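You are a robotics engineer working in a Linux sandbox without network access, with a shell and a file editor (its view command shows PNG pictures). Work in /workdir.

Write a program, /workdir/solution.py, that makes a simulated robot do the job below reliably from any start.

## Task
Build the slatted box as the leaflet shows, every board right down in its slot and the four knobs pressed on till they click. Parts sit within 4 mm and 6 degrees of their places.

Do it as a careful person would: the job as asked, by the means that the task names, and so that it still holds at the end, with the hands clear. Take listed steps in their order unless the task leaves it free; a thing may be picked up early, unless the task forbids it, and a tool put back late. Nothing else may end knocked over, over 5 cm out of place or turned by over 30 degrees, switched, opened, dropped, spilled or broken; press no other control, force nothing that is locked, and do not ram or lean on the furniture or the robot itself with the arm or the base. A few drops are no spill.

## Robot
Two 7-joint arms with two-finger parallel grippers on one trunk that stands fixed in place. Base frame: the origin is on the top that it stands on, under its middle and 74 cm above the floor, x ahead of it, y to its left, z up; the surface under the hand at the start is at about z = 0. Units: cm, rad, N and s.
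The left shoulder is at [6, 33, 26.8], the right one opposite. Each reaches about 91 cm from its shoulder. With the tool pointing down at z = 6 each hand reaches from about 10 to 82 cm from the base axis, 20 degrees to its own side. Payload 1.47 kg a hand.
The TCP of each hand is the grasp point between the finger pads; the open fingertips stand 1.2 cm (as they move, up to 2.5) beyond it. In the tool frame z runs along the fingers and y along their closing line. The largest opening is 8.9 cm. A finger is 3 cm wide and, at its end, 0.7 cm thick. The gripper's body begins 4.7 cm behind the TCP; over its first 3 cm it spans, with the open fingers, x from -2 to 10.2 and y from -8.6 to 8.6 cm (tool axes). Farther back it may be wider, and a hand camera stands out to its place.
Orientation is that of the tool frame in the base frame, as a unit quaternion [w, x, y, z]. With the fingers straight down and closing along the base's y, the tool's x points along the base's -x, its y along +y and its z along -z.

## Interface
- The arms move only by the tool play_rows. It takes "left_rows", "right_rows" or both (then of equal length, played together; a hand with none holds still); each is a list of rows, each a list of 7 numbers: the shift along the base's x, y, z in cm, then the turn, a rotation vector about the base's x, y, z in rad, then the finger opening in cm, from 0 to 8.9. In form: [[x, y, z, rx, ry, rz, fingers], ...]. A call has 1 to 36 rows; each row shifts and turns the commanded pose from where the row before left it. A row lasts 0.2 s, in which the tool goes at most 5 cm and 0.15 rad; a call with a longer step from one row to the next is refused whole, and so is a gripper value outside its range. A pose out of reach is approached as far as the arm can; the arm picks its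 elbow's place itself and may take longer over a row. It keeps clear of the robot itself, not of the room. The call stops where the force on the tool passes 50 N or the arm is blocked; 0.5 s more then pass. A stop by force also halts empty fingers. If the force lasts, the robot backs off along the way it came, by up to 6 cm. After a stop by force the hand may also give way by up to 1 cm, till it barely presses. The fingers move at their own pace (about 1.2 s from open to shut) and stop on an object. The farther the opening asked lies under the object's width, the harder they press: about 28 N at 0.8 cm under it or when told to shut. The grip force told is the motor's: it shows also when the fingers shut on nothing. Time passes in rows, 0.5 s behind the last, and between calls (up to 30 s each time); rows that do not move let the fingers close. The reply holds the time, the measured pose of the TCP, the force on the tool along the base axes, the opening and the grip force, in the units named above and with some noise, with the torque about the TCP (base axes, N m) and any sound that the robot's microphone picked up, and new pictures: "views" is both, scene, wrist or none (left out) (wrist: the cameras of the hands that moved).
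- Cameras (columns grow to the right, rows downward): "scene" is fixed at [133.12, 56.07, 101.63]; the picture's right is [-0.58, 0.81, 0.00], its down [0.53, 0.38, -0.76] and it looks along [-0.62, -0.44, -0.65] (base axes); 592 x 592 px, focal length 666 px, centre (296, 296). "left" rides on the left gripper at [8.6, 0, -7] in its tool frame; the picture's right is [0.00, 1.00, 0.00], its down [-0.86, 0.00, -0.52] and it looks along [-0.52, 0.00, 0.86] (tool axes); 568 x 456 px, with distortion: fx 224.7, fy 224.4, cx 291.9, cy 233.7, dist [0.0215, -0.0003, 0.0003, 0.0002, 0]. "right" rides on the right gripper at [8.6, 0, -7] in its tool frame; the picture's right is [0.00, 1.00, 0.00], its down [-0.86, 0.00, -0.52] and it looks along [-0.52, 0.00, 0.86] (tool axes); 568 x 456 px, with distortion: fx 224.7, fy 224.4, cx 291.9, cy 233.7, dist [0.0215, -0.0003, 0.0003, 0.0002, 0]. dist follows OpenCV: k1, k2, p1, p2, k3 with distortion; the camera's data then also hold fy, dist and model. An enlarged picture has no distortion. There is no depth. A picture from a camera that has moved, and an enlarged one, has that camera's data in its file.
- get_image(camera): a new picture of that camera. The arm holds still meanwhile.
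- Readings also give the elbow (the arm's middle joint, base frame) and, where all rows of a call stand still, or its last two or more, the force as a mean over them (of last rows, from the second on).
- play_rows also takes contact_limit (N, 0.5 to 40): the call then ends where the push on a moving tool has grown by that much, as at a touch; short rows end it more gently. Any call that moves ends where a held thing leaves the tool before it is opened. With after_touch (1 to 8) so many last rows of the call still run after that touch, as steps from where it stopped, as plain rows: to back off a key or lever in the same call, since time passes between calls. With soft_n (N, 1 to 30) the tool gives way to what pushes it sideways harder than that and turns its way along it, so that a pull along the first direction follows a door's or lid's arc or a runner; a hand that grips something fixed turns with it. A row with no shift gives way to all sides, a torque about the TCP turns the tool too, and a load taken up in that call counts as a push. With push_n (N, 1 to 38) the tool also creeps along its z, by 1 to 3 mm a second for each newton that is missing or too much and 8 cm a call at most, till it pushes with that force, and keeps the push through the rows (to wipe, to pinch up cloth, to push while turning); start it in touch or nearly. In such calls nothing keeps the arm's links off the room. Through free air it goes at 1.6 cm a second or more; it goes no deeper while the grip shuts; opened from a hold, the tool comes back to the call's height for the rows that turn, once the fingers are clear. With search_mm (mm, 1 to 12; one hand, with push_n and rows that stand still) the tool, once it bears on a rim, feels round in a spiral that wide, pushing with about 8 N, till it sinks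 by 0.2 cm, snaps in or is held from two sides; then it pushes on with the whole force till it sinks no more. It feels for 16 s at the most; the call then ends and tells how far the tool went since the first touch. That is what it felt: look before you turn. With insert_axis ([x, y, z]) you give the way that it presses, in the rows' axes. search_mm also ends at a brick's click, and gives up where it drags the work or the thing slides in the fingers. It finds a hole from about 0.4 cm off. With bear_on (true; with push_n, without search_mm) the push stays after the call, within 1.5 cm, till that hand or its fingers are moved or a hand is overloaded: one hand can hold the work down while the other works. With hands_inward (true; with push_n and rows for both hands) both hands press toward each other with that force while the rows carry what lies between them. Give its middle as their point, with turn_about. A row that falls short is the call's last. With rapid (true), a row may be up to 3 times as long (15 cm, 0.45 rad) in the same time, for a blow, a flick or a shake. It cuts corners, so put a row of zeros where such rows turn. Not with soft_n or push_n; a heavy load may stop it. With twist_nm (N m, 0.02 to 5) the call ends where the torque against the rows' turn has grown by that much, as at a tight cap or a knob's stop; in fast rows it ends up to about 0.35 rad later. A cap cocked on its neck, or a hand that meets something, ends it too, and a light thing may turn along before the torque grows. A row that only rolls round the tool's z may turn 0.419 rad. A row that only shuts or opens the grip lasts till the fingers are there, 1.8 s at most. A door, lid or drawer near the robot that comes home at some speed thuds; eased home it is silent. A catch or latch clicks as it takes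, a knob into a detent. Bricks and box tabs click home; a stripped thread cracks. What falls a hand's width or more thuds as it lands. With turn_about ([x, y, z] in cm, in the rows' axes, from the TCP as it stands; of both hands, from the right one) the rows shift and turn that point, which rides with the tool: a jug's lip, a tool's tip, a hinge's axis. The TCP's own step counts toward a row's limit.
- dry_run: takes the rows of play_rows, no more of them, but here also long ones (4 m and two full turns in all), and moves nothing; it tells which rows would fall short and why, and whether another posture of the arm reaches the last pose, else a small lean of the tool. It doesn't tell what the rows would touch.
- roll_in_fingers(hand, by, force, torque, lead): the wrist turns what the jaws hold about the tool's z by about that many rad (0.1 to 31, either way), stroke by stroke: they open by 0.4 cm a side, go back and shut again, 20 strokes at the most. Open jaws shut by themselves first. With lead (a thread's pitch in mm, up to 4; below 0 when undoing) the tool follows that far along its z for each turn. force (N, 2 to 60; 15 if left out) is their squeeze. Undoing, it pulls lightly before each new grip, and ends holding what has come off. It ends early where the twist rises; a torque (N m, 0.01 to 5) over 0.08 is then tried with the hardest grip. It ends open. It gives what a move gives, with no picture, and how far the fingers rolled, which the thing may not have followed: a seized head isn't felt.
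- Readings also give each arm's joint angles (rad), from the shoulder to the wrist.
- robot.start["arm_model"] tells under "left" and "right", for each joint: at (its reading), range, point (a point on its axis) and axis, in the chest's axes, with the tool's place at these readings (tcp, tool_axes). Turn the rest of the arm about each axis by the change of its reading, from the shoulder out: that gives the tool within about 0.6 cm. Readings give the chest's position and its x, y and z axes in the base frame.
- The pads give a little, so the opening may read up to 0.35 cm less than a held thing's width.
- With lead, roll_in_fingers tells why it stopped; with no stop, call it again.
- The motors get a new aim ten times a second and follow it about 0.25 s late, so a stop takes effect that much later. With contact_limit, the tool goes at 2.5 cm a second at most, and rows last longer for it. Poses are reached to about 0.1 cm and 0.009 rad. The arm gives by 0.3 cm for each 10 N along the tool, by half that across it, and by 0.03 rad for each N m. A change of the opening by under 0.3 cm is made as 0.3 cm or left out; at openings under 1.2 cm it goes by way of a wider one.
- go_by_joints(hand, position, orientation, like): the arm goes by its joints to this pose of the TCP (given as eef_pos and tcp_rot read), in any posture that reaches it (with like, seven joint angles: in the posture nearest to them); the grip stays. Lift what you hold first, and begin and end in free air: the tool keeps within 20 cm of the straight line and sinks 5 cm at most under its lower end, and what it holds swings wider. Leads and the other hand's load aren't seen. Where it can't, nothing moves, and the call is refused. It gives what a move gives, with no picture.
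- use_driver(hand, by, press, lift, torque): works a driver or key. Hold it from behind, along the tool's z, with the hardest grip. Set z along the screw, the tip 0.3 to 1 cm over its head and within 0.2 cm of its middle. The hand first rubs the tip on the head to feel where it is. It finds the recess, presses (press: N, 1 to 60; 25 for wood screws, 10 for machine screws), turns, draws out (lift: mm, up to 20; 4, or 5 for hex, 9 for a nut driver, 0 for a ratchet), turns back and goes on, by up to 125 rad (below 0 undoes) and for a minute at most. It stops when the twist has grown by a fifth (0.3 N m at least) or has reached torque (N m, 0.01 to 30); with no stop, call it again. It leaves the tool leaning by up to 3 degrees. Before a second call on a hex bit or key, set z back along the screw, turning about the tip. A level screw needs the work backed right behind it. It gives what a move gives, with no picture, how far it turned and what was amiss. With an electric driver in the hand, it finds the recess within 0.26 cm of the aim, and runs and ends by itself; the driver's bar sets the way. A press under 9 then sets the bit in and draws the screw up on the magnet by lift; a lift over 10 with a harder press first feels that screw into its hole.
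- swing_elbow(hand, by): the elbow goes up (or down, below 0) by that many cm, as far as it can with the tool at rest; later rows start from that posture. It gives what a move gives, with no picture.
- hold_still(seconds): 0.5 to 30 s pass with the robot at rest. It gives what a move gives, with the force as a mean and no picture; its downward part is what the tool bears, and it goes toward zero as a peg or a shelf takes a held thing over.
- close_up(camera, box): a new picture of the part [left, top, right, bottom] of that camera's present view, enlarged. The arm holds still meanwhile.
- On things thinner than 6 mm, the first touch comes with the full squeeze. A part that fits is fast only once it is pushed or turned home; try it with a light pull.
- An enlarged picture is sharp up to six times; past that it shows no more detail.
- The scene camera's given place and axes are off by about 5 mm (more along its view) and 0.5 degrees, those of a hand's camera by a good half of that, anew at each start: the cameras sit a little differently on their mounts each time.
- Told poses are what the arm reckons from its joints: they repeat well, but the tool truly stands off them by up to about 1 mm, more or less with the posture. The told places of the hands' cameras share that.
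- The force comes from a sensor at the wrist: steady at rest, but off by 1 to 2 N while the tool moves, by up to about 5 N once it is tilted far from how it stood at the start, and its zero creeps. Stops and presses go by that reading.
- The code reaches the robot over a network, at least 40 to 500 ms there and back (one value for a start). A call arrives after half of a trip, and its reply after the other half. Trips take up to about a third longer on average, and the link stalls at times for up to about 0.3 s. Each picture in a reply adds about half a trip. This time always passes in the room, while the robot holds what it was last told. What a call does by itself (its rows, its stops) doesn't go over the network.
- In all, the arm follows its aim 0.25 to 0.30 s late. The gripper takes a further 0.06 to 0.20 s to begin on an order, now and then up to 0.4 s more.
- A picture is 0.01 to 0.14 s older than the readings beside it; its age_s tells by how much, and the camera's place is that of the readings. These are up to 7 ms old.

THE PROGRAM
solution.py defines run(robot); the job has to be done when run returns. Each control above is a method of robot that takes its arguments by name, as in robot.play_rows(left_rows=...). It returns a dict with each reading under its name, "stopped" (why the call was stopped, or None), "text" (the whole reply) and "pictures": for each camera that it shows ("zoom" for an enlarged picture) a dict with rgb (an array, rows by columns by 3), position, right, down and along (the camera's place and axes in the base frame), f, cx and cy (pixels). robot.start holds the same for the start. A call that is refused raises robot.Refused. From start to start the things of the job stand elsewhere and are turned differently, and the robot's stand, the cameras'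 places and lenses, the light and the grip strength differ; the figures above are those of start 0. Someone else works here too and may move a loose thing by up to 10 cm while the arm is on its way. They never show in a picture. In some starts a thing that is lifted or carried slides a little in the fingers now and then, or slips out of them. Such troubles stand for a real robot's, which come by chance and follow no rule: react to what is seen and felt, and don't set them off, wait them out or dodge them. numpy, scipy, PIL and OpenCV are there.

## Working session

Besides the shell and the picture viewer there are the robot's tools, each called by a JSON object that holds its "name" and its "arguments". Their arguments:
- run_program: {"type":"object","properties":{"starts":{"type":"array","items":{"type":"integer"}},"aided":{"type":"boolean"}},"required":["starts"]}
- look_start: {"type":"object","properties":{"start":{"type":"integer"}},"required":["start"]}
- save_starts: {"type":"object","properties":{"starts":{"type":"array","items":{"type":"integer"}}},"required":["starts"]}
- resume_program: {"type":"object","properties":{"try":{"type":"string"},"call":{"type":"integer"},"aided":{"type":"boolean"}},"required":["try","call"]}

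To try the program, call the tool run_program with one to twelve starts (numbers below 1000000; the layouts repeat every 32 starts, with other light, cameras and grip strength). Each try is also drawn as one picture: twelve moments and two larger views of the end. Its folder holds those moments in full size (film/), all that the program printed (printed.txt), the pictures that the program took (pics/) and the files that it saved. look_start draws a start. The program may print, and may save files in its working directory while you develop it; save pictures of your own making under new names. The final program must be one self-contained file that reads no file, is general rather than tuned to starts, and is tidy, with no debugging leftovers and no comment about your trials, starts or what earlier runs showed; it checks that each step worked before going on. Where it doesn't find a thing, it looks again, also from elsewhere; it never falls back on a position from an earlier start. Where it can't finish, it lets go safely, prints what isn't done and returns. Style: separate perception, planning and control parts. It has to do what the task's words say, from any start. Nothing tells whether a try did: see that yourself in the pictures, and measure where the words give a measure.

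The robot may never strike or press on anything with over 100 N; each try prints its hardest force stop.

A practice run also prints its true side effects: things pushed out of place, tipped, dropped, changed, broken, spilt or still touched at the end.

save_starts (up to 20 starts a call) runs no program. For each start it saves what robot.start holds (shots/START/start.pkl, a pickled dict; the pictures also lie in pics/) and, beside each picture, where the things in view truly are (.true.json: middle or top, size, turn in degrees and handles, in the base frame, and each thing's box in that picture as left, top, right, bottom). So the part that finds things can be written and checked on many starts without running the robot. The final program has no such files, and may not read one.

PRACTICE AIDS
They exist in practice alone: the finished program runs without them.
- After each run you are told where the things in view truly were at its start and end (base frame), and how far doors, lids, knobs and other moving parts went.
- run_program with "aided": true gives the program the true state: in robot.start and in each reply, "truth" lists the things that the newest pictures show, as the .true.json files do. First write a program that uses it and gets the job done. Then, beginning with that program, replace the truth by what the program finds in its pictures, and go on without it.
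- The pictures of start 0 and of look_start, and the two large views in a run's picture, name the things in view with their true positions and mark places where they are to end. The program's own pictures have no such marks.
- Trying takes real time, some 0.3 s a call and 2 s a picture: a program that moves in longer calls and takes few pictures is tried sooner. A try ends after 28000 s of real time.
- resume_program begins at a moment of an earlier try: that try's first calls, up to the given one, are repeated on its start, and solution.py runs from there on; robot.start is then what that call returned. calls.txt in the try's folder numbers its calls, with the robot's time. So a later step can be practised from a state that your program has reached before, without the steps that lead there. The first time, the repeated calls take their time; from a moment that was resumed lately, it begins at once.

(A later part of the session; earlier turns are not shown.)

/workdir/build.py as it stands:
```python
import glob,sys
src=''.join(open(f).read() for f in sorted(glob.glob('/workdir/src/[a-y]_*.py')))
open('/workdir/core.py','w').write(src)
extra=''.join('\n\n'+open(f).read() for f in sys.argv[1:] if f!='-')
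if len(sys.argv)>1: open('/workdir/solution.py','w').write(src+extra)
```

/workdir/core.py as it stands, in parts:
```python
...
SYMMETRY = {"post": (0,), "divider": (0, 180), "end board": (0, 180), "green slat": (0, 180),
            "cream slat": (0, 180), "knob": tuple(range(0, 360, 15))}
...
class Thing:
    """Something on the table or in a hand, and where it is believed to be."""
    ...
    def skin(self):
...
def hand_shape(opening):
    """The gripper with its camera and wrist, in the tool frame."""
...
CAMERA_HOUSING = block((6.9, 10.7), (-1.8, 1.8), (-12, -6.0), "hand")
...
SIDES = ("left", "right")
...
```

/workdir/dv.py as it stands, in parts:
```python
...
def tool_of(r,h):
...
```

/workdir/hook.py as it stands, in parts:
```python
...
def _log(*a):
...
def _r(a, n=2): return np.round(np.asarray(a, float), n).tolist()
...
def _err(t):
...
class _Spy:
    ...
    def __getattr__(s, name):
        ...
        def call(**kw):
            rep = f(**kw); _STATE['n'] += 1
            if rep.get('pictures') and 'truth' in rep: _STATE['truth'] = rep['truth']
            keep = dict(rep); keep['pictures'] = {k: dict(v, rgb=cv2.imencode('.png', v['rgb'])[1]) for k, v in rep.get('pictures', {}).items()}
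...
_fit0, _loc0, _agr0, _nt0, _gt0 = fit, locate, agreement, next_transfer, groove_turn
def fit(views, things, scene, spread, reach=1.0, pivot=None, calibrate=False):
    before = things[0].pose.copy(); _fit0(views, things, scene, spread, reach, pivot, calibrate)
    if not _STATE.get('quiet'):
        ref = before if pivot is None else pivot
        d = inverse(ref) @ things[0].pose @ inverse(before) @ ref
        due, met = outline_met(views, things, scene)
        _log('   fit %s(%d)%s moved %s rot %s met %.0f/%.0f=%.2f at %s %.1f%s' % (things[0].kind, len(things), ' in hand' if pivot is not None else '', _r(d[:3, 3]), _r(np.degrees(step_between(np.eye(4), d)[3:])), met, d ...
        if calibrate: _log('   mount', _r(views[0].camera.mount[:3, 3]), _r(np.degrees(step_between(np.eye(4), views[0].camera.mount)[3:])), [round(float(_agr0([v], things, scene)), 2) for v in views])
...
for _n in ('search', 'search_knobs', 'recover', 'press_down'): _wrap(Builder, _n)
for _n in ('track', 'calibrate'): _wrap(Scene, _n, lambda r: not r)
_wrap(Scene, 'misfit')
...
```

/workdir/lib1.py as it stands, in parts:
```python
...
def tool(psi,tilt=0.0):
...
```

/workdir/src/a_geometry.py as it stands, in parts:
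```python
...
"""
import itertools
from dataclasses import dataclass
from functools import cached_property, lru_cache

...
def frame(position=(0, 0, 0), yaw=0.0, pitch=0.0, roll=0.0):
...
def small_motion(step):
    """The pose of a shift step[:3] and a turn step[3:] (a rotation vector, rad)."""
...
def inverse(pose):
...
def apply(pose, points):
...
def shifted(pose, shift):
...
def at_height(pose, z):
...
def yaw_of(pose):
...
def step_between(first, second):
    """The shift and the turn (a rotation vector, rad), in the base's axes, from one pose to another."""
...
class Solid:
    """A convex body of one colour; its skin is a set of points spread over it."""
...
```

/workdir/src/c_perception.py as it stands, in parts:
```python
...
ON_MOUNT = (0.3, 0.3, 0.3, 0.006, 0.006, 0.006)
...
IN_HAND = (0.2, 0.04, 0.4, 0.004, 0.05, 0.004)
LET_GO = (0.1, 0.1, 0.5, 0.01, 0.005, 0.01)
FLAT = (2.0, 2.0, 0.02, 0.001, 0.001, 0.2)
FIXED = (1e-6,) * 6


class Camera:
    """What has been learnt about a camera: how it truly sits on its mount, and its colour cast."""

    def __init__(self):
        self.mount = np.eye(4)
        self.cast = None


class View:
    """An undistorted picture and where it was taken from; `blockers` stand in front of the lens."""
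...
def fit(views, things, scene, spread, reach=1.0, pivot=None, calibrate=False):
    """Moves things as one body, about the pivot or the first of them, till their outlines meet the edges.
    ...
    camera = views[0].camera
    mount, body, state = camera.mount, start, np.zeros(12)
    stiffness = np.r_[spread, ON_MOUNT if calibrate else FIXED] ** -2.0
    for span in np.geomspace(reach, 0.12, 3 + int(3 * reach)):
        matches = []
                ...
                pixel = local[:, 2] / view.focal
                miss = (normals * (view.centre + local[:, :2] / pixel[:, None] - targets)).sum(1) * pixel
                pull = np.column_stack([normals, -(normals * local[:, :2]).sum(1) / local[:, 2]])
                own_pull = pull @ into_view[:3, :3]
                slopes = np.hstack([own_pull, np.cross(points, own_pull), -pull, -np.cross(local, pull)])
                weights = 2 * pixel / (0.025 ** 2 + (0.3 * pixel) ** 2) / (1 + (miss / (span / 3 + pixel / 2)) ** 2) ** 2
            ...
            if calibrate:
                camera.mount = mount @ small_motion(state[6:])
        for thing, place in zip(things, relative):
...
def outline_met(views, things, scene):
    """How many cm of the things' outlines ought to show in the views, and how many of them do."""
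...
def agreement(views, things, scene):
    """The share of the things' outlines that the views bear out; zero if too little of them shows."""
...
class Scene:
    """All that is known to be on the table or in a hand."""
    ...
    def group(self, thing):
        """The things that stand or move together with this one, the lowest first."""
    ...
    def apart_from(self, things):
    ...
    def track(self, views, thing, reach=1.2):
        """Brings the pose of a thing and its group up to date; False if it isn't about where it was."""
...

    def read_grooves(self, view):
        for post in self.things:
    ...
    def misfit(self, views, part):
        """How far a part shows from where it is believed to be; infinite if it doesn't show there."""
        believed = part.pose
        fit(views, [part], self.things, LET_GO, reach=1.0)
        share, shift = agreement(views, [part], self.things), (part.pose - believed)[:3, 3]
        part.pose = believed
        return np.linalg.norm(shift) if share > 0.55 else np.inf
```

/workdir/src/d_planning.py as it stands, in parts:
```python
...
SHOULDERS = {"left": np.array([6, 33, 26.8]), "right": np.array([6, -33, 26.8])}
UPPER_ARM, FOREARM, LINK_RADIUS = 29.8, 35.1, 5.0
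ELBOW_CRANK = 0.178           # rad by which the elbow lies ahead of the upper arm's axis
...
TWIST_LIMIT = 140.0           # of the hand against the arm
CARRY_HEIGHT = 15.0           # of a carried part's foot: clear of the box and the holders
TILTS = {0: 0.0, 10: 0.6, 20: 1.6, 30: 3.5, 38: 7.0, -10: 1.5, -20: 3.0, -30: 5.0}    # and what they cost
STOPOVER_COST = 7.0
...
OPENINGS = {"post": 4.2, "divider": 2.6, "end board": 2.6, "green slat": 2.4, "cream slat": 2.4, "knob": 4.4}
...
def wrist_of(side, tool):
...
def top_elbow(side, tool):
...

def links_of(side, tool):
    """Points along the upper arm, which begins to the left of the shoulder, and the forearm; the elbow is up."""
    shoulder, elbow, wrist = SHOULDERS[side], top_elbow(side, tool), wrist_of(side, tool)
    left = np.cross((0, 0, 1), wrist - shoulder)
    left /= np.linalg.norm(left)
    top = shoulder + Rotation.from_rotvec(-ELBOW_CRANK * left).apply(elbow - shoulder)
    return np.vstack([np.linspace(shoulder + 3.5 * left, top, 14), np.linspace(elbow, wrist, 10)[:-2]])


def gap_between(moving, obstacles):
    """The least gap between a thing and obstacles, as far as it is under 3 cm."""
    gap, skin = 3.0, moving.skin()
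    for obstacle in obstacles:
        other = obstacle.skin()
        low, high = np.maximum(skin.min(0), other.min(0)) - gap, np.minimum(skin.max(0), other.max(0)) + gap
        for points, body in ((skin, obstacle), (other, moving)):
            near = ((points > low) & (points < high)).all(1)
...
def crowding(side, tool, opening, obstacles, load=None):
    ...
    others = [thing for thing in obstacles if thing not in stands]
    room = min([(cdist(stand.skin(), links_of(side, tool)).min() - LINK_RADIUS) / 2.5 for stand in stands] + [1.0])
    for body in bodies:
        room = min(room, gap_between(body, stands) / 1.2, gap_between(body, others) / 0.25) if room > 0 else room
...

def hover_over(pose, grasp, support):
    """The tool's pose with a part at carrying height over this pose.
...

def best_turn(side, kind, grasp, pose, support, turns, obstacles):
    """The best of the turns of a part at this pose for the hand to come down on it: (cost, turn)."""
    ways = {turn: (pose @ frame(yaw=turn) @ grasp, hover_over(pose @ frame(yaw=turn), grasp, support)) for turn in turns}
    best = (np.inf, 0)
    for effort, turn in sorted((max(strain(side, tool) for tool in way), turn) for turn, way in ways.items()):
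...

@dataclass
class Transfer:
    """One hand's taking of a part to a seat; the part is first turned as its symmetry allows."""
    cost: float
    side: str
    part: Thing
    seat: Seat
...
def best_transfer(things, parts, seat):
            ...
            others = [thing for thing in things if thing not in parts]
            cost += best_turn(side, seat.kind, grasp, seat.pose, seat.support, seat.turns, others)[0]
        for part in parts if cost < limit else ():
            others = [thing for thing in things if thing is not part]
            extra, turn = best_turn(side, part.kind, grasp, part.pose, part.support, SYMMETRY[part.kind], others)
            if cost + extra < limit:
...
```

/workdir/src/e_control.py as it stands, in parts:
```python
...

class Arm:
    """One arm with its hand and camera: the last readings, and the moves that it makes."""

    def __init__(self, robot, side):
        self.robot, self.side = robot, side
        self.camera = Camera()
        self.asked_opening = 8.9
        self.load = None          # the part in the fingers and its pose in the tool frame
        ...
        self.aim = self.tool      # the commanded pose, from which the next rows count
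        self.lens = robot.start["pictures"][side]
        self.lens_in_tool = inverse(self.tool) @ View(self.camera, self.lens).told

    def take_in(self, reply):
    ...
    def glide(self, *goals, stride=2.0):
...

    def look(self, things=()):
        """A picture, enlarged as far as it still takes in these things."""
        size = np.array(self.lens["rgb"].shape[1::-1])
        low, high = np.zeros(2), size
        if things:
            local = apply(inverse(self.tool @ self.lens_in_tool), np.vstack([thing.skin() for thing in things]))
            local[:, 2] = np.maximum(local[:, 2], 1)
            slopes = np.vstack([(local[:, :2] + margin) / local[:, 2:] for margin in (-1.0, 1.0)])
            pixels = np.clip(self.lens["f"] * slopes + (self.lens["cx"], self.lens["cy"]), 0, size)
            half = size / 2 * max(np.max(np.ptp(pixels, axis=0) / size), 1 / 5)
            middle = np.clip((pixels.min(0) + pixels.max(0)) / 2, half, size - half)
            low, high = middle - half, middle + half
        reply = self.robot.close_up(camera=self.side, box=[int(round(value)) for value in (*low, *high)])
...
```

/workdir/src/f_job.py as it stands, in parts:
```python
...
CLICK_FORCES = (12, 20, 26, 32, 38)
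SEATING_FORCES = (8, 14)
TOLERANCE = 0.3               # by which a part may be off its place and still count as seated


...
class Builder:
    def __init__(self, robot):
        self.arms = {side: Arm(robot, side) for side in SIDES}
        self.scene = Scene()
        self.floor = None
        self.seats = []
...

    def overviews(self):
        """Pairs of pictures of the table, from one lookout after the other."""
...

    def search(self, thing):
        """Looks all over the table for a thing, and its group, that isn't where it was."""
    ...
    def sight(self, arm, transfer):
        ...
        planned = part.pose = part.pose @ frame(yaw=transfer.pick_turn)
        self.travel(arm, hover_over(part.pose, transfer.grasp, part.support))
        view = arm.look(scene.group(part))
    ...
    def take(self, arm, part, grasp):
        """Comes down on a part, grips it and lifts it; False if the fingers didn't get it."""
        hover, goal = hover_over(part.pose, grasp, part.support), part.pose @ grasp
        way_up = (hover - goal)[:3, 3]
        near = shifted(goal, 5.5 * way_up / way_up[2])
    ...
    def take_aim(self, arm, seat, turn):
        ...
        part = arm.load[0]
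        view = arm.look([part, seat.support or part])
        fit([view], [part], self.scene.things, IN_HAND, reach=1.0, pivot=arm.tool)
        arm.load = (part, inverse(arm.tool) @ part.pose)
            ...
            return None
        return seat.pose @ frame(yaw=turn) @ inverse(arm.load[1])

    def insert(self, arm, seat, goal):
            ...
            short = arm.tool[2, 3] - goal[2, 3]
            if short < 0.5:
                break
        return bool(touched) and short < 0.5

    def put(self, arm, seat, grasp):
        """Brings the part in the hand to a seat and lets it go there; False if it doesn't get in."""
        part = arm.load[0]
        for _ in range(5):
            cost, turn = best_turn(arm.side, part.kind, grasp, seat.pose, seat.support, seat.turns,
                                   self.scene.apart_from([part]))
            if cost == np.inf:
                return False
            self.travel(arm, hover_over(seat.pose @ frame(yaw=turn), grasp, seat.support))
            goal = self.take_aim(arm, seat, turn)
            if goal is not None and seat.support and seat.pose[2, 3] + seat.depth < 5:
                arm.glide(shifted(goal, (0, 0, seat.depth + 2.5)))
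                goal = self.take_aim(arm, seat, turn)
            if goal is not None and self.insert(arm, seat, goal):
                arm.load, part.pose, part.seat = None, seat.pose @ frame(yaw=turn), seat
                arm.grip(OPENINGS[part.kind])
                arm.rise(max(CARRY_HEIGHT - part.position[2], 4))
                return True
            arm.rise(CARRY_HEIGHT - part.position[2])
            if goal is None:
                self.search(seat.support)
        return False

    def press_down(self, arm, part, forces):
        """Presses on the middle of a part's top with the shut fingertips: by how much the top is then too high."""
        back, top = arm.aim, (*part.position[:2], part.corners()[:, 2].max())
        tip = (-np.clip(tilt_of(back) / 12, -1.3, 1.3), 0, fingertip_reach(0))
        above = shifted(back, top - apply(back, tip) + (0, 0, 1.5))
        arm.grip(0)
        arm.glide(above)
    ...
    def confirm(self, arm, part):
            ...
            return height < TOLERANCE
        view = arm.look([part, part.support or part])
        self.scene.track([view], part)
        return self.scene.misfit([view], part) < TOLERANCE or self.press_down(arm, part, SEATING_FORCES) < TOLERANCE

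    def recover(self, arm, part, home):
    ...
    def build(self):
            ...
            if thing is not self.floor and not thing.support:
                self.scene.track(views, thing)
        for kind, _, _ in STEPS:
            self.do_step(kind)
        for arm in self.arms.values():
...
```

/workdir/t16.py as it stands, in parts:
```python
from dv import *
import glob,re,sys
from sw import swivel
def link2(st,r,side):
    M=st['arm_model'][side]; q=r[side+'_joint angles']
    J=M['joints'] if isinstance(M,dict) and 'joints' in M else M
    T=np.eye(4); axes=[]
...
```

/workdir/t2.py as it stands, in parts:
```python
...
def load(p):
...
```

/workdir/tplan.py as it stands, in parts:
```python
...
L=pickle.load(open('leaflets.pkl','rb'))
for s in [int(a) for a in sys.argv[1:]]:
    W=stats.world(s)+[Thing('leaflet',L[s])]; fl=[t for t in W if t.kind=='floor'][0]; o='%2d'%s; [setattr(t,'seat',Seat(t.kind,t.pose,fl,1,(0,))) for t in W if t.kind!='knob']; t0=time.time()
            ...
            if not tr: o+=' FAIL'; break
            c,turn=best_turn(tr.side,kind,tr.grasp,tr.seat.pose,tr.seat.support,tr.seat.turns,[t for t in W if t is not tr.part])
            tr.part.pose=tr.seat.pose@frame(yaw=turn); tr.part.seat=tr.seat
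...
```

View /workdir/pics/a.png

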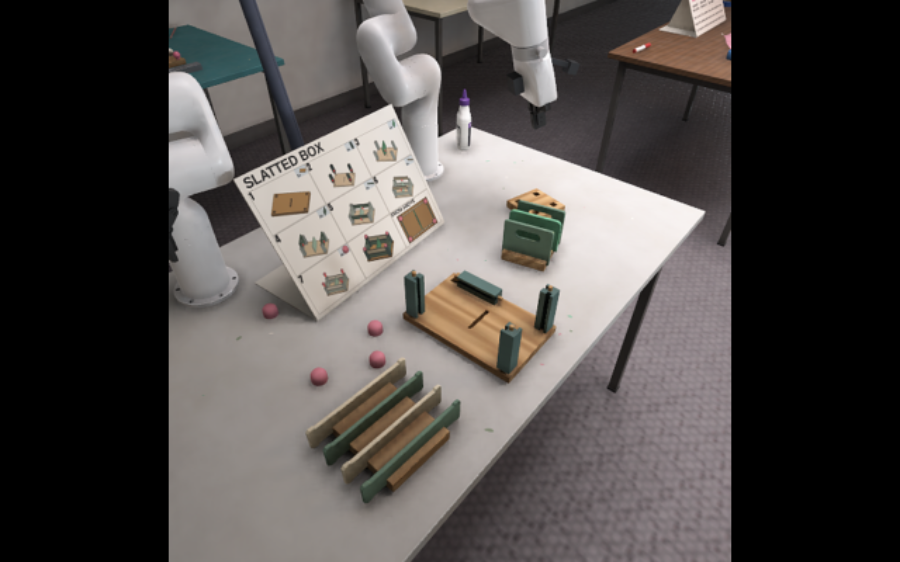

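```bash
cd /workdir && cp -r src src_v16 && python - <<'E'
import re
def sub(f,a,b,n=1):
    s=open(f).read(); assert a in s,(f,a); open(f,'w').write(s.replace(a,b,n))
P='src/c_perception.py'
sub('src/a_geometry.py','import itertools\nfrom dataclasses import dataclass\n','import itertools\nfrom dataclasses import dataclass, replace\n')
sub(P,'''class Camera:
    """What has been learnt about a camera: how it truly sits on its mount, and its colour cast."""

    def __init__(self):
        self.mount = np.eye(4)
        self.cast = None
''','''@dataclass
class Camera:
    """What has been learnt about a camera: how it truly sits on its mount, and its colour cast."""
    mount: np.ndarray
    cast: np.ndarray | None = None
''')
sub(P,'''FIXED = (1e-6,) * 6
''','''FIXED = (1e-6,) * 6
SWELL = 0.02                  # by which all edges in a picture may show too far out or in
''')
sub(P,'''    mount, body, state = camera.mount, start, np.zeros(12)
    stiffness = np.r_[spread, ON_MOUNT if calibrate else FIXED] ** -2.0
''','''    mount, body, state = camera.mount, start, np.zeros(12 + len(views))
    stiffness = np.r_[spread, ON_MOUNT if calibrate else FIXED, [SWELL] * len(views)] ** -2.0
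''')
sub(P,'''                miss = (normals * (view.centre + local[:, :2] / pixel[:, None] - targets)).sum(1) * pixel
''','''                swell = np.tile([other is view for other in views], (len(points), 1))
                miss = (normals * (view.centre + local[:, :2] / pixel[:, None] - targets)).sum(1) * pixel
                miss += swell @ state[12:]
''')
sub(P,"-np.cross(local, pull)])","-np.cross(local, pull), swell])")
sub(P,"small_motion(state[6:])","small_motion(state[6:12])")
sub(P,'''    def read_grooves(self, view):''','''    def align(self, view, things, reach=0.8):
        """Corrects this one view by things whose poses are known; False if they don't show as they should."""
        known, view.camera = view.camera, replace(view.camera)
        fit([view], things, self.things, FIXED, reach, calibrate=True)
        if agreement([view], things, self.things) > 0.5:
            return True
        view.camera = known
        return False

    def follow_in_hand(self, views, part, tool):
        """Corrects the pose of a part that may have slid or swung in the fingers."""
        held, results = inverse(tool) @ part.pose, []
        for swing in (0, -10, 10, -22, 22, -36, 36, -50, 50):
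            part.pose = tool @ frame(pitch=swing) @ held
            fit(views, [part], self.things, IN_HAND, reach=1.2, pivot=tool)
            results.append((agreement(views, [part], self.things) - abs(swing) / 500, part.pose))
            if results[-1][0] > 0.8:
                break
        share, pose = max(results, key=lambda result: result[0])
        part.pose = pose if share > 0.45 else tool @ held

    def read_grooves(self, view):''')
sub(P,'''        """How far a part shows from where it is believed to be; infinite if it doesn't show there."""
        believed = part.pose
        fit(views, [part], self.things, LET_GO, reach=1.0)
        share, shift = agreement(views, [part], self.things), (part.pose - believed)[:3, 3]
        part.pose = believed
        return np.linalg.norm(shift) if share > 0.55 else np.inf''','''        """How far a part shows from where it is believed to be; infinite if it doesn't show there."""
        believed, corners = part.pose, part.corners()
        fit(views, [part], self.things, LET_GO, reach=1.0)
        share, shifts = agreement(views, [part], self.things), part.corners() - corners
        part.pose = believed
        return max(np.linalg.norm(shifts.mean(0)), shifts[:, 2].max()) if share > 0.55 else np.inf''')
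sub(P,"LET_GO = (0.1, 0.1, 0.5, 0.01, 0.005, 0.01)","LET_GO = (0.1, 0.1, 0.4, 0.01, 0.015, 0.01)")

D='src/d_planning.py'
sub(D,"UPPER_ARM, FOREARM, LINK_RADIUS = 29.8, 35.1, 5.0","UPPER_ARM, FOREARM = 29.8, 35.1")
sub(D,"CARRY_HEIGHT = 15.0           # of a carried part's foot: clear of the box and the holders\n",
 "CARRY_HEIGHT = 24.5           # of the TCP: what it carries is clear of the box and the holders\nKNOB_CARRY_HEIGHT = 18.0\n")
s=open(D).read()
a=s.index('def links_of'); b=s.index('def gap_between')
s=s[:a]+'''def links_of(side, tool):
    """Balls (middles, radii) that fill the arm with its elbow up.

    The shoulder's housing stands out to the left; it is also given as it stands when the elbow has drifted.
    """
    shoulder, elbow, wrist = SHOULDERS[side], top_elbow(side, tool), wrist_of(side, tool)
    left = np.cross((0, 0, 1), wrist - shoulder)
    left /= np.linalg.norm(left)
    upper = Rotation.from_rotvec(-ELBOW_CRANK * left).apply(elbow - shoulder)
    housings = [shoulder + apply(frame(yaw=drift), 4.5 * left + 0.07 * upper) for drift in (0, -15, 15)]
    middles = [*housings, *np.linspace(shoulder + 2.5 * left + 0.3 * upper, shoulder + upper, 10),
               *np.linspace(elbow, wrist, 10)[:-2]]
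    return np.array(middles), np.r_[[6.7] * 3, [6.0] * 18]


'''+s[b:]
s=s.replace('''    room = min([(cdist(stand.skin(), links_of(side, tool)).min() - LINK_RADIUS) / 2.5 for stand in stands] + [1.0])
''','''    middles, radii = links_of(side, tool)
    room = min([((cdist(stand.skin(), middles) - radii).min() + 1.5) / 2.5 for stand in stands] + [1.0])
''')
a=s.index('def hover_over'); b=s.index('def best_turn')
s=s[:a]+'''def carry_height(kind):
    return KNOB_CARRY_HEIGHT if kind == "knob" else CARRY_HEIGHT


def hover_over(kind, tool):
    """Where the tool goes with a part from this pose: plumb up, but with a knob on the table along itself."""
    way = tool[:3, 2] / tool[2, 2] if kind == "knob" and tool[2, 3] < 5 else np.array([0, 0, 1.0])
    return shifted(tool, way * (carry_height(kind) - tool[2, 3]))


'''+s[b:]
s=s.replace("def best_turn(side, kind, grasp, pose, support, turns, obstacles):","def best_turn(side, kind, grasp, pose, turns, obstacles):")
s=s.replace('''    ways = {turn: (pose @ frame(yaw=turn) @ grasp, hover_over(pose @ frame(yaw=turn), grasp, support)) for turn in turns}
''','''    tools = {turn: pose @ frame(yaw=turn) @ grasp for turn in turns}
    ways = {turn: (tool, hover_over(kind, tool)) for turn, tool in tools.items()}
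''')
s=s.replace("seat.pose, seat.support, seat.turns","seat.pose, seat.turns").replace("part.pose, part.support, SYMMETRY","part.pose, SYMMETRY")
open(D,'w').write(s)

C='src/e_control.py'
s=open(C).read()
s=s.replace('''class Arm:
''','''class Eye:
    """A camera, fixed or on a hand."""

    def __init__(self, robot, name):
        self.robot, self.name = robot, name
        self.camera = Camera(np.eye(4))
        self.lens = robot.start["pictures"][name]
        self.start_pose = View(self.camera, self.lens).told

    def look(self, pose, things, blockers):
        """A picture from this pose of the camera, enlarged as far as it still takes in the things."""
        size = np.array(self.lens["rgb"].shape[1::-1])
        low, high = np.zeros(2), size
        if things:
            local = apply(inverse(pose @ self.camera.mount), np.vstack([thing.skin() for thing in things]))
            local[:, 2] = np.maximum(local[:, 2], 1)
            slopes = np.vstack([(local[:, :2] + margin) / local[:, 2:] for margin in (-1.0, 1.0)])
            pixels = np.clip(self.lens["f"] * slopes + (self.lens["cx"], self.lens["cy"]), 0, size)
            half = size / 2 * max(np.max(np.ptp(pixels, axis=0) / size), 1 / 5)
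            middle = np.clip((pixels.min(0) + pixels.max(0)) / 2, half, size - half)
            low, high = middle - half, middle + half
        reply = self.robot.close_up(camera=self.name, box=[int(round(value)) for value in (*low, *high)])
        return View(self.camera, reply["pictures"]["zoom"], blockers)


class Arm:
''')
s=s.replace("        self.camera = Camera()\n","        self.eye = Eye(robot, side)\n")
s=s.replace('''        self.lens = robot.start["pictures"][side]
        self.lens_in_tool = inverse(self.tool) @ View(self.camera, self.lens).told
''','''        self.eye_in_tool = inverse(self.tool) @ self.eye.start_pose
''')
a=s.index('    def look(self, things=()):')
s=s[:a]+'''    def look(self, things=()):
        hand = Thing("hand", self.tool, hand_shape(round(self.opening, 1)))
        return self.eye.look(self.tool @ self.eye_in_tool, things, [hand])

    def body(self):
        """The hand and the links, as they may hide things from another camera."""
        joints = [SHOULDERS[self.side], self.elbow, wrist_of(self.side, self.tool)]
        ball = 6.5 * np.vstack([np.eye(3), -np.eye(3)])
        links = [Solid(np.vstack([first + ball, second + ball]), "hand") for first, second in zip(joints, joints[1:])]
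        return [Thing("hand", self.tool, [*hand_shape(round(self.opening, 1)), CAMERA_HOUSING]),
                Thing("links", frame(), links)]
'''
open(C,'w').write(s)

J='src/f_job.py'
sub(J,'''        self.scene = Scene()
''','''        self.scene_eye = Eye(robot, "scene")
        self.scene = Scene()
''')
sub(J,'''    def overviews(self):''','''    def look_from_afar(self, things=()):
        bodies = [body for arm in self.arms.values() for body in arm.body()]
        return self.scene_eye.look(self.scene_eye.start_pose, things, bodies)

    def look_twice(self, arm, part, support):
        """Views of a part from the hand and from afar, both set right by the support; None if that has moved."""
        things = [part, support] if support else [part]
        near = arm.look(things)
        if support and not self.scene.track([near], support):
            return None
        far = self.look_from_afar(things)
        known = [thing for thing in self.scene.group(support) if thing is not part] if support else []
        return [near, far] if not known or self.scene.align(far, known) else [near]

    def overviews(self):''')
sub(J,'''    def search(self, thing):''','''    def calibrate_scene_camera(self):
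        view = self.look_from_afar()
        if self.scene.align(view, [thing for thing in self.scene.things if thing.kind != "leaflet"], reach=3.0):
            self.scene_eye.camera = view.camera

    def search(self, thing):''')
sub(J,"hover_over(part.pose, transfer.grasp, part.support)","hover_over(part.kind, part.pose @ transfer.grasp)")
sub(J,"        hover, goal = hover_over(part.pose, grasp, part.support), part.pose @ grasp\n","        goal = part.pose @ grasp\n        hover = hover_over(part.kind, goal)\n")
s=open(J).read()
a=s.index("        view = arm.look([part, seat.support or part])\n        fit("); b=s.index("        return seat.pose @ frame(yaw=turn) @ inverse(arm.load[1])")
s=s[:a]+'''        views = self.look_twice(arm, part, seat.support)
        if views is None:
            return None
        self.scene.follow_in_hand(views, part, arm.tool)
        arm.load = (part, inverse(arm.tool) @ part.pose)
'''+s[b:]
s=s.replace("return bool(touched) and short < 0.5","return bool(touched) and abs(short) < 0.4").replace("if short < 0.5:","if short < 0.4:")
a=s.index("    def put(self"); b=s.index("    def press_down")
s=s[:a]+'''    def put(self, arm, seat, grasp):
        """Brings the part in the hand to a seat and lets it go there; False if it doesn't get in."""
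        part, others = arm.load[0], self.scene.apart_from([arm.load[0]])
        for nudge in NUDGES:
            cost, turn = best_turn(arm.side, part.kind, grasp, seat.pose, seat.turns, others)
            if cost == np.inf:
                return False
            self.travel(arm, hover_over(part.kind, seat.pose @ frame(yaw=turn) @ grasp))
            goal = self.take_aim(arm, seat, turn)
            if goal is None:
                self.search(seat.support)
                continue
            if best_turn(arm.side, part.kind, inverse(arm.load[1]), seat.pose, [turn], others)[0] == np.inf:
                if seat.support is self.floor:
                    return False
                goal = seat.pose @ frame(yaw=turn) @ grasp      # the slot levels a part that has swung
                arm.glide(at_height(goal, arm.aim[2, 3]))
            elif seat.support and arm.aim[2, 3] > goal[2, 3] + seat.depth + 4:
                arm.glide(shifted(goal, (0, 0, seat.depth + 2.5)))
                goal = self.take_aim(arm, seat, turn)
            if goal is not None and self.insert(arm, seat, shifted(goal, seat.pose[:3, :2] @ nudge)):
                arm.load, part.pose, part.seat = None, seat.pose @ frame(yaw=turn), seat
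                arm.grip(OPENINGS[part.kind])
                arm.rise(max(carry_height(part.kind) - arm.aim[2, 3], 4))
                return True
            arm.rise(carry_height(part.kind) - arm.aim[2, 3])
        return False

'''+s[b:]
s=s.replace('''        view = arm.look([part, part.support or part])
        self.scene.track([view], part)
        return self.scene.misfit([view], part) < TOLERANCE or self.press_down(arm, part, SEATING_FORCES) < TOLERANCE
''','''        views = self.look_twice(arm, part, part.support)
        return (views and self.scene.misfit(views, part) < TOLERANCE
                or self.press_down(arm, part, SEATING_FORCES) < TOLERANCE)
''')
s=s.replace('''                self.scene.track(views, thing)
''','''                self.scene.track(views, thing)
        self.calibrate_scene_camera()
''')
s=s.replace('''SEATING_FORCES = (8, 14)
''','''SEATING_FORCES = (8, 14)
NUDGES = ((0, 0), (0, 0), (0.2, 0), (-0.2, 0), (0, 0.2), (0, -0.2))    # off the aim, one after the other
''')
open(J,'w').write(s)
s=open('tplan.py').read().replace("tr.seat.pose,tr.seat.support,tr.seat.turns","tr.seat.pose,tr.seat.turns")
s=s.replace("for s in [int","import glob,re\nfor d in sorted(glob.glob('runs/0[1-9]*_start*/log.txt')):\n    m=re.findall(r'fit leaflet.*at \\[(.*?)\\] (\\S+)',open(d).read())\n    if m: L[int(d.split('start')[1].split('/')[0])%32]=frame([float(v) for v in m[-1][0].split(',')],float(m[-1][1]))\nfor s in [int")
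open('tplan.py','w').write(s)
sub('hook.py',"for _n in ('track', 'calibrate')","for _n in ('track', 'calibrate', 'align')")
sub('hook.py',"    if not _STATE.get('quiet'):\n","    if spread is FIXED:\n        _log('   align', _r(views[0].camera.mount[:3, 3]), _r(np.degrees(step_between(np.eye(4), views[0].camera.mount)[3:])), round(float(_agr0(views, things, scene)), 2))\n    elif not _STATE.get('quiet'):\n")
sub('hook.py',"yaw_of(things[0].pose), _err(things[0])))","yaw_of(things[0].pose), _err(things[0])), *([[_r(outline_met([v], things, scene), 0) for v in views]] if len(views) == 2 else []))")
sub('hook.py',"if rep.get('pictures') and 'truth' in rep: _STATE['truth'] = rep['truth']","if rep.get('pictures') and 'truth' in rep: _STATE['truth'] = rep['truth'] + (_STATE['truth'] if kw.get('camera') == 'scene' else [])")
E
python build.py hook.py; (python tplan.py 10 2 31 & python tplan.py 8 14 3; wait)
```

```text
10 | l20 l20 l0 l0 | l0 | l0* r10 l0 | r-20 r-20(11) | r-20 r-20(8) | r10 l0 r20 r20 50s
 2 | l20 l20 l0 l0 | l0 | r20(13) l0 | r0*(13) l10 r0(14) | r0*(11) l10 r0(13) | l20 l10 l10 l10 77s
31 | l20 l20 l0 l0 | l0 | l0* r10 l0 | r0* l10 r0 | l30 r0 | r20 r10 FAIL 36s
 8 | r38(14) l30 l10 l0 | r20 | r10(9) r0 | r-20(20) r0(19) | r-20(18) r0(17) | r30 l0* r20 r20(11) r0(12) 208s
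14 | l20 l0 l0 l0 | l0 | l10 l0 | r10 r20 | r20 r20 | l10 l0 r0 r0 23s
 3 | r30 l20 l0 l0 | l10 | r20 l0 | r10 r0 | r10 r0 | l10 r10 r0 r-30 21s
```

```bash
cd /workdir && cat > t15.py <<'E'
from dv import *
import glob,re,sys
for d in sorted(glob.glob('runs/016_*')):
    st,C=pickle.load(open(d+'/calls.pkl','rb'))
    m=re.findall(r'fit leaflet.*at \[(.*?)\] (\S+)',open(d+'/log.txt').read())
    p=[float(v) for v in m[-1][0].split(',')]; L=Thing('leaflet',frame(p,float(m[-1][1]))); sk=L.skin(); out=[]
    for i,(n,kw,r) in enumerate(C,1):
        for side in SIDES:
            if side+'_rows' in kw or kw.get('hand')==side:
                T=tool_of(r,side); M,R=links_of(side,T); D=cdist(sk,M).min(0); out.append((D[:3].min(),D[0],D[3:].min(),i,side[0],'leant' in r['text']))
    f=lambda k:' '.join('%.1f#%d%s%s'%(o[k],o[3],o[4],'!'*o[5]) for o in sorted(out,key=lambda o:o[k])[:3])
    print(d[9:],'drift',f(0),'| nom',f(1),'| tube',f(2),[np.round(o[:3],1).tolist() for o in out if o[5]])
E
python t15.py
```

```text
start0 drift 12.1#57l 12.1#56l 12.2#94l | nom 12.3#79r 12.3#80r 12.3#16r | tube 9.7#40l 9.7#39l 10.0#38l []
start11 drift 9.8#242r 9.8#243r 9.8#236r | nom 9.8#242r 9.8#243r 9.8#241r | tube 10.3#36r 10.3#35r 11.2#73r []
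start14 drift 7.2#152r 7.2#151r 7.3#150r | nom 7.5#286r 7.5#287r 7.5#16r | tube 7.8#144r 7.8#145r 8.0#170r []
start2 drift 6.7#216r 6.7#217r 6.7#181r | nom 6.7#216r 6.7#217r 6.7#181r | tube 7.5#255r 7.5#248r 7.6#249r []
start31 drift 7.9#276l 7.9#277l 8.1#275l | nom 9.1#276l 9.1#277l 9.3#275l | tube 8.0#196l 8.0#195l 8.2#276l []
start35 drift 8.1#16r 9.8#5r 10.0#15r | nom 8.9#16r 10.9#5r 11.1#15r | tube 12.3#13r 12.6#9r 13.3#11r []
start42 drift 6.4#213r 6.4#214r 6.5#16r | nom 7.1#16r 7.1#178r 7.1#272r | tube 7.9#206r 7.9#205r 8.3#30r [[7.0, 7.9, 9.4], [7.0, 7.9, 9.4]]
start8 drift 6.3#206r 6.3#207r 6.4#205r | nom 6.3#206r 6.3#207r 6.4#205r | tube 8.6#48r 9.6#322r 9.6#323r []
```

```bash
cd /workdir && python - <<'E'
D='src/d_planning.py'
s=open(D).read()
a=s.index('def links_of'); b=s.index('def gap_between')
s=s[:a]+'''def arm_room(side, tool, points):
    """How much room points leave to an arm with its elbow up: enough from one on, none at zero.

    The shoulder's housing stands out to the arm's left; its rim is also taken as it stands when the elbow drifts.
    """
    shoulder, elbow, wrist = SHOULDERS[side], top_elbow(side, tool), wrist_of(side, tool)
    left = np.cross((0, 0, 1), wrist - shoulder)
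    left /= np.linalg.norm(left)
    upper = Rotation.from_rotvec(-ELBOW_CRANK * left).apply(elbow - shoulder) / UPPER_ARM
    links = [*np.linspace(shoulder + 3.5 * left, shoulder + UPPER_ARM * upper, 14), *np.linspace(elbow, wrist, 10)[:-2]]
    rim = 3.5 * np.cross(left, upper) + 5.8 * left + 2.8 * upper
    rims = [shoulder + apply(frame(yaw=drift), rim) for drift in (-15, 0, 15)]
    return min((cdist(points, links).min() - 5.0) / 2.5, (cdist(points, rims).min() - 2.6) / 1.2)


'''+s[b:]
s=s.replace('''    middles, radii = links_of(side, tool)
    room = min([((cdist(stand.skin(), middles) - radii).min() + 1.5) / 2.5 for stand in stands] + [1.0])
''','''    room = min([arm_room(side, tool, stand.skin()) for stand in stands] + [1.0])
''')
open(D,'w').write(s)
E
python build.py hook.py; (python tplan.py 10 2 31 & python tplan.py 8 14 3; wait)
```

```text
10 | l20 l20 l0 l0 | l0 | l0* r10 l0 | r-10 r0(13) | r20 r0(9) | r10 l0 r0 r0 30s
 8 | l0* r10 r20 l10 l0 | r0 | r0 r0 | r0 r0 | r0 r0 | r0 r0 r10 r-20 38s
 2 | l20 l20 l0 l0 | l0 | r20 l0 | r0* l10 r10 | r0* l10 r0 | l20 l0 r0 r0 20s
14 | l20 l0 l0 l0 | l0 | l10 l0 | r30 r20 | r20 r20 | l10 l0 r0 r0 19s
 3 | r30 l20 l0 l0 | l10 | r20 l0 | r10 r0 | r10 r0 | l10 r10 r0 r-30 20s
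31 | l20 l20 l0 l0 | l0 | l0* r10 l0 | r0* l10 r0 | l20 r0 | r20 r10 FAIL 32s
```

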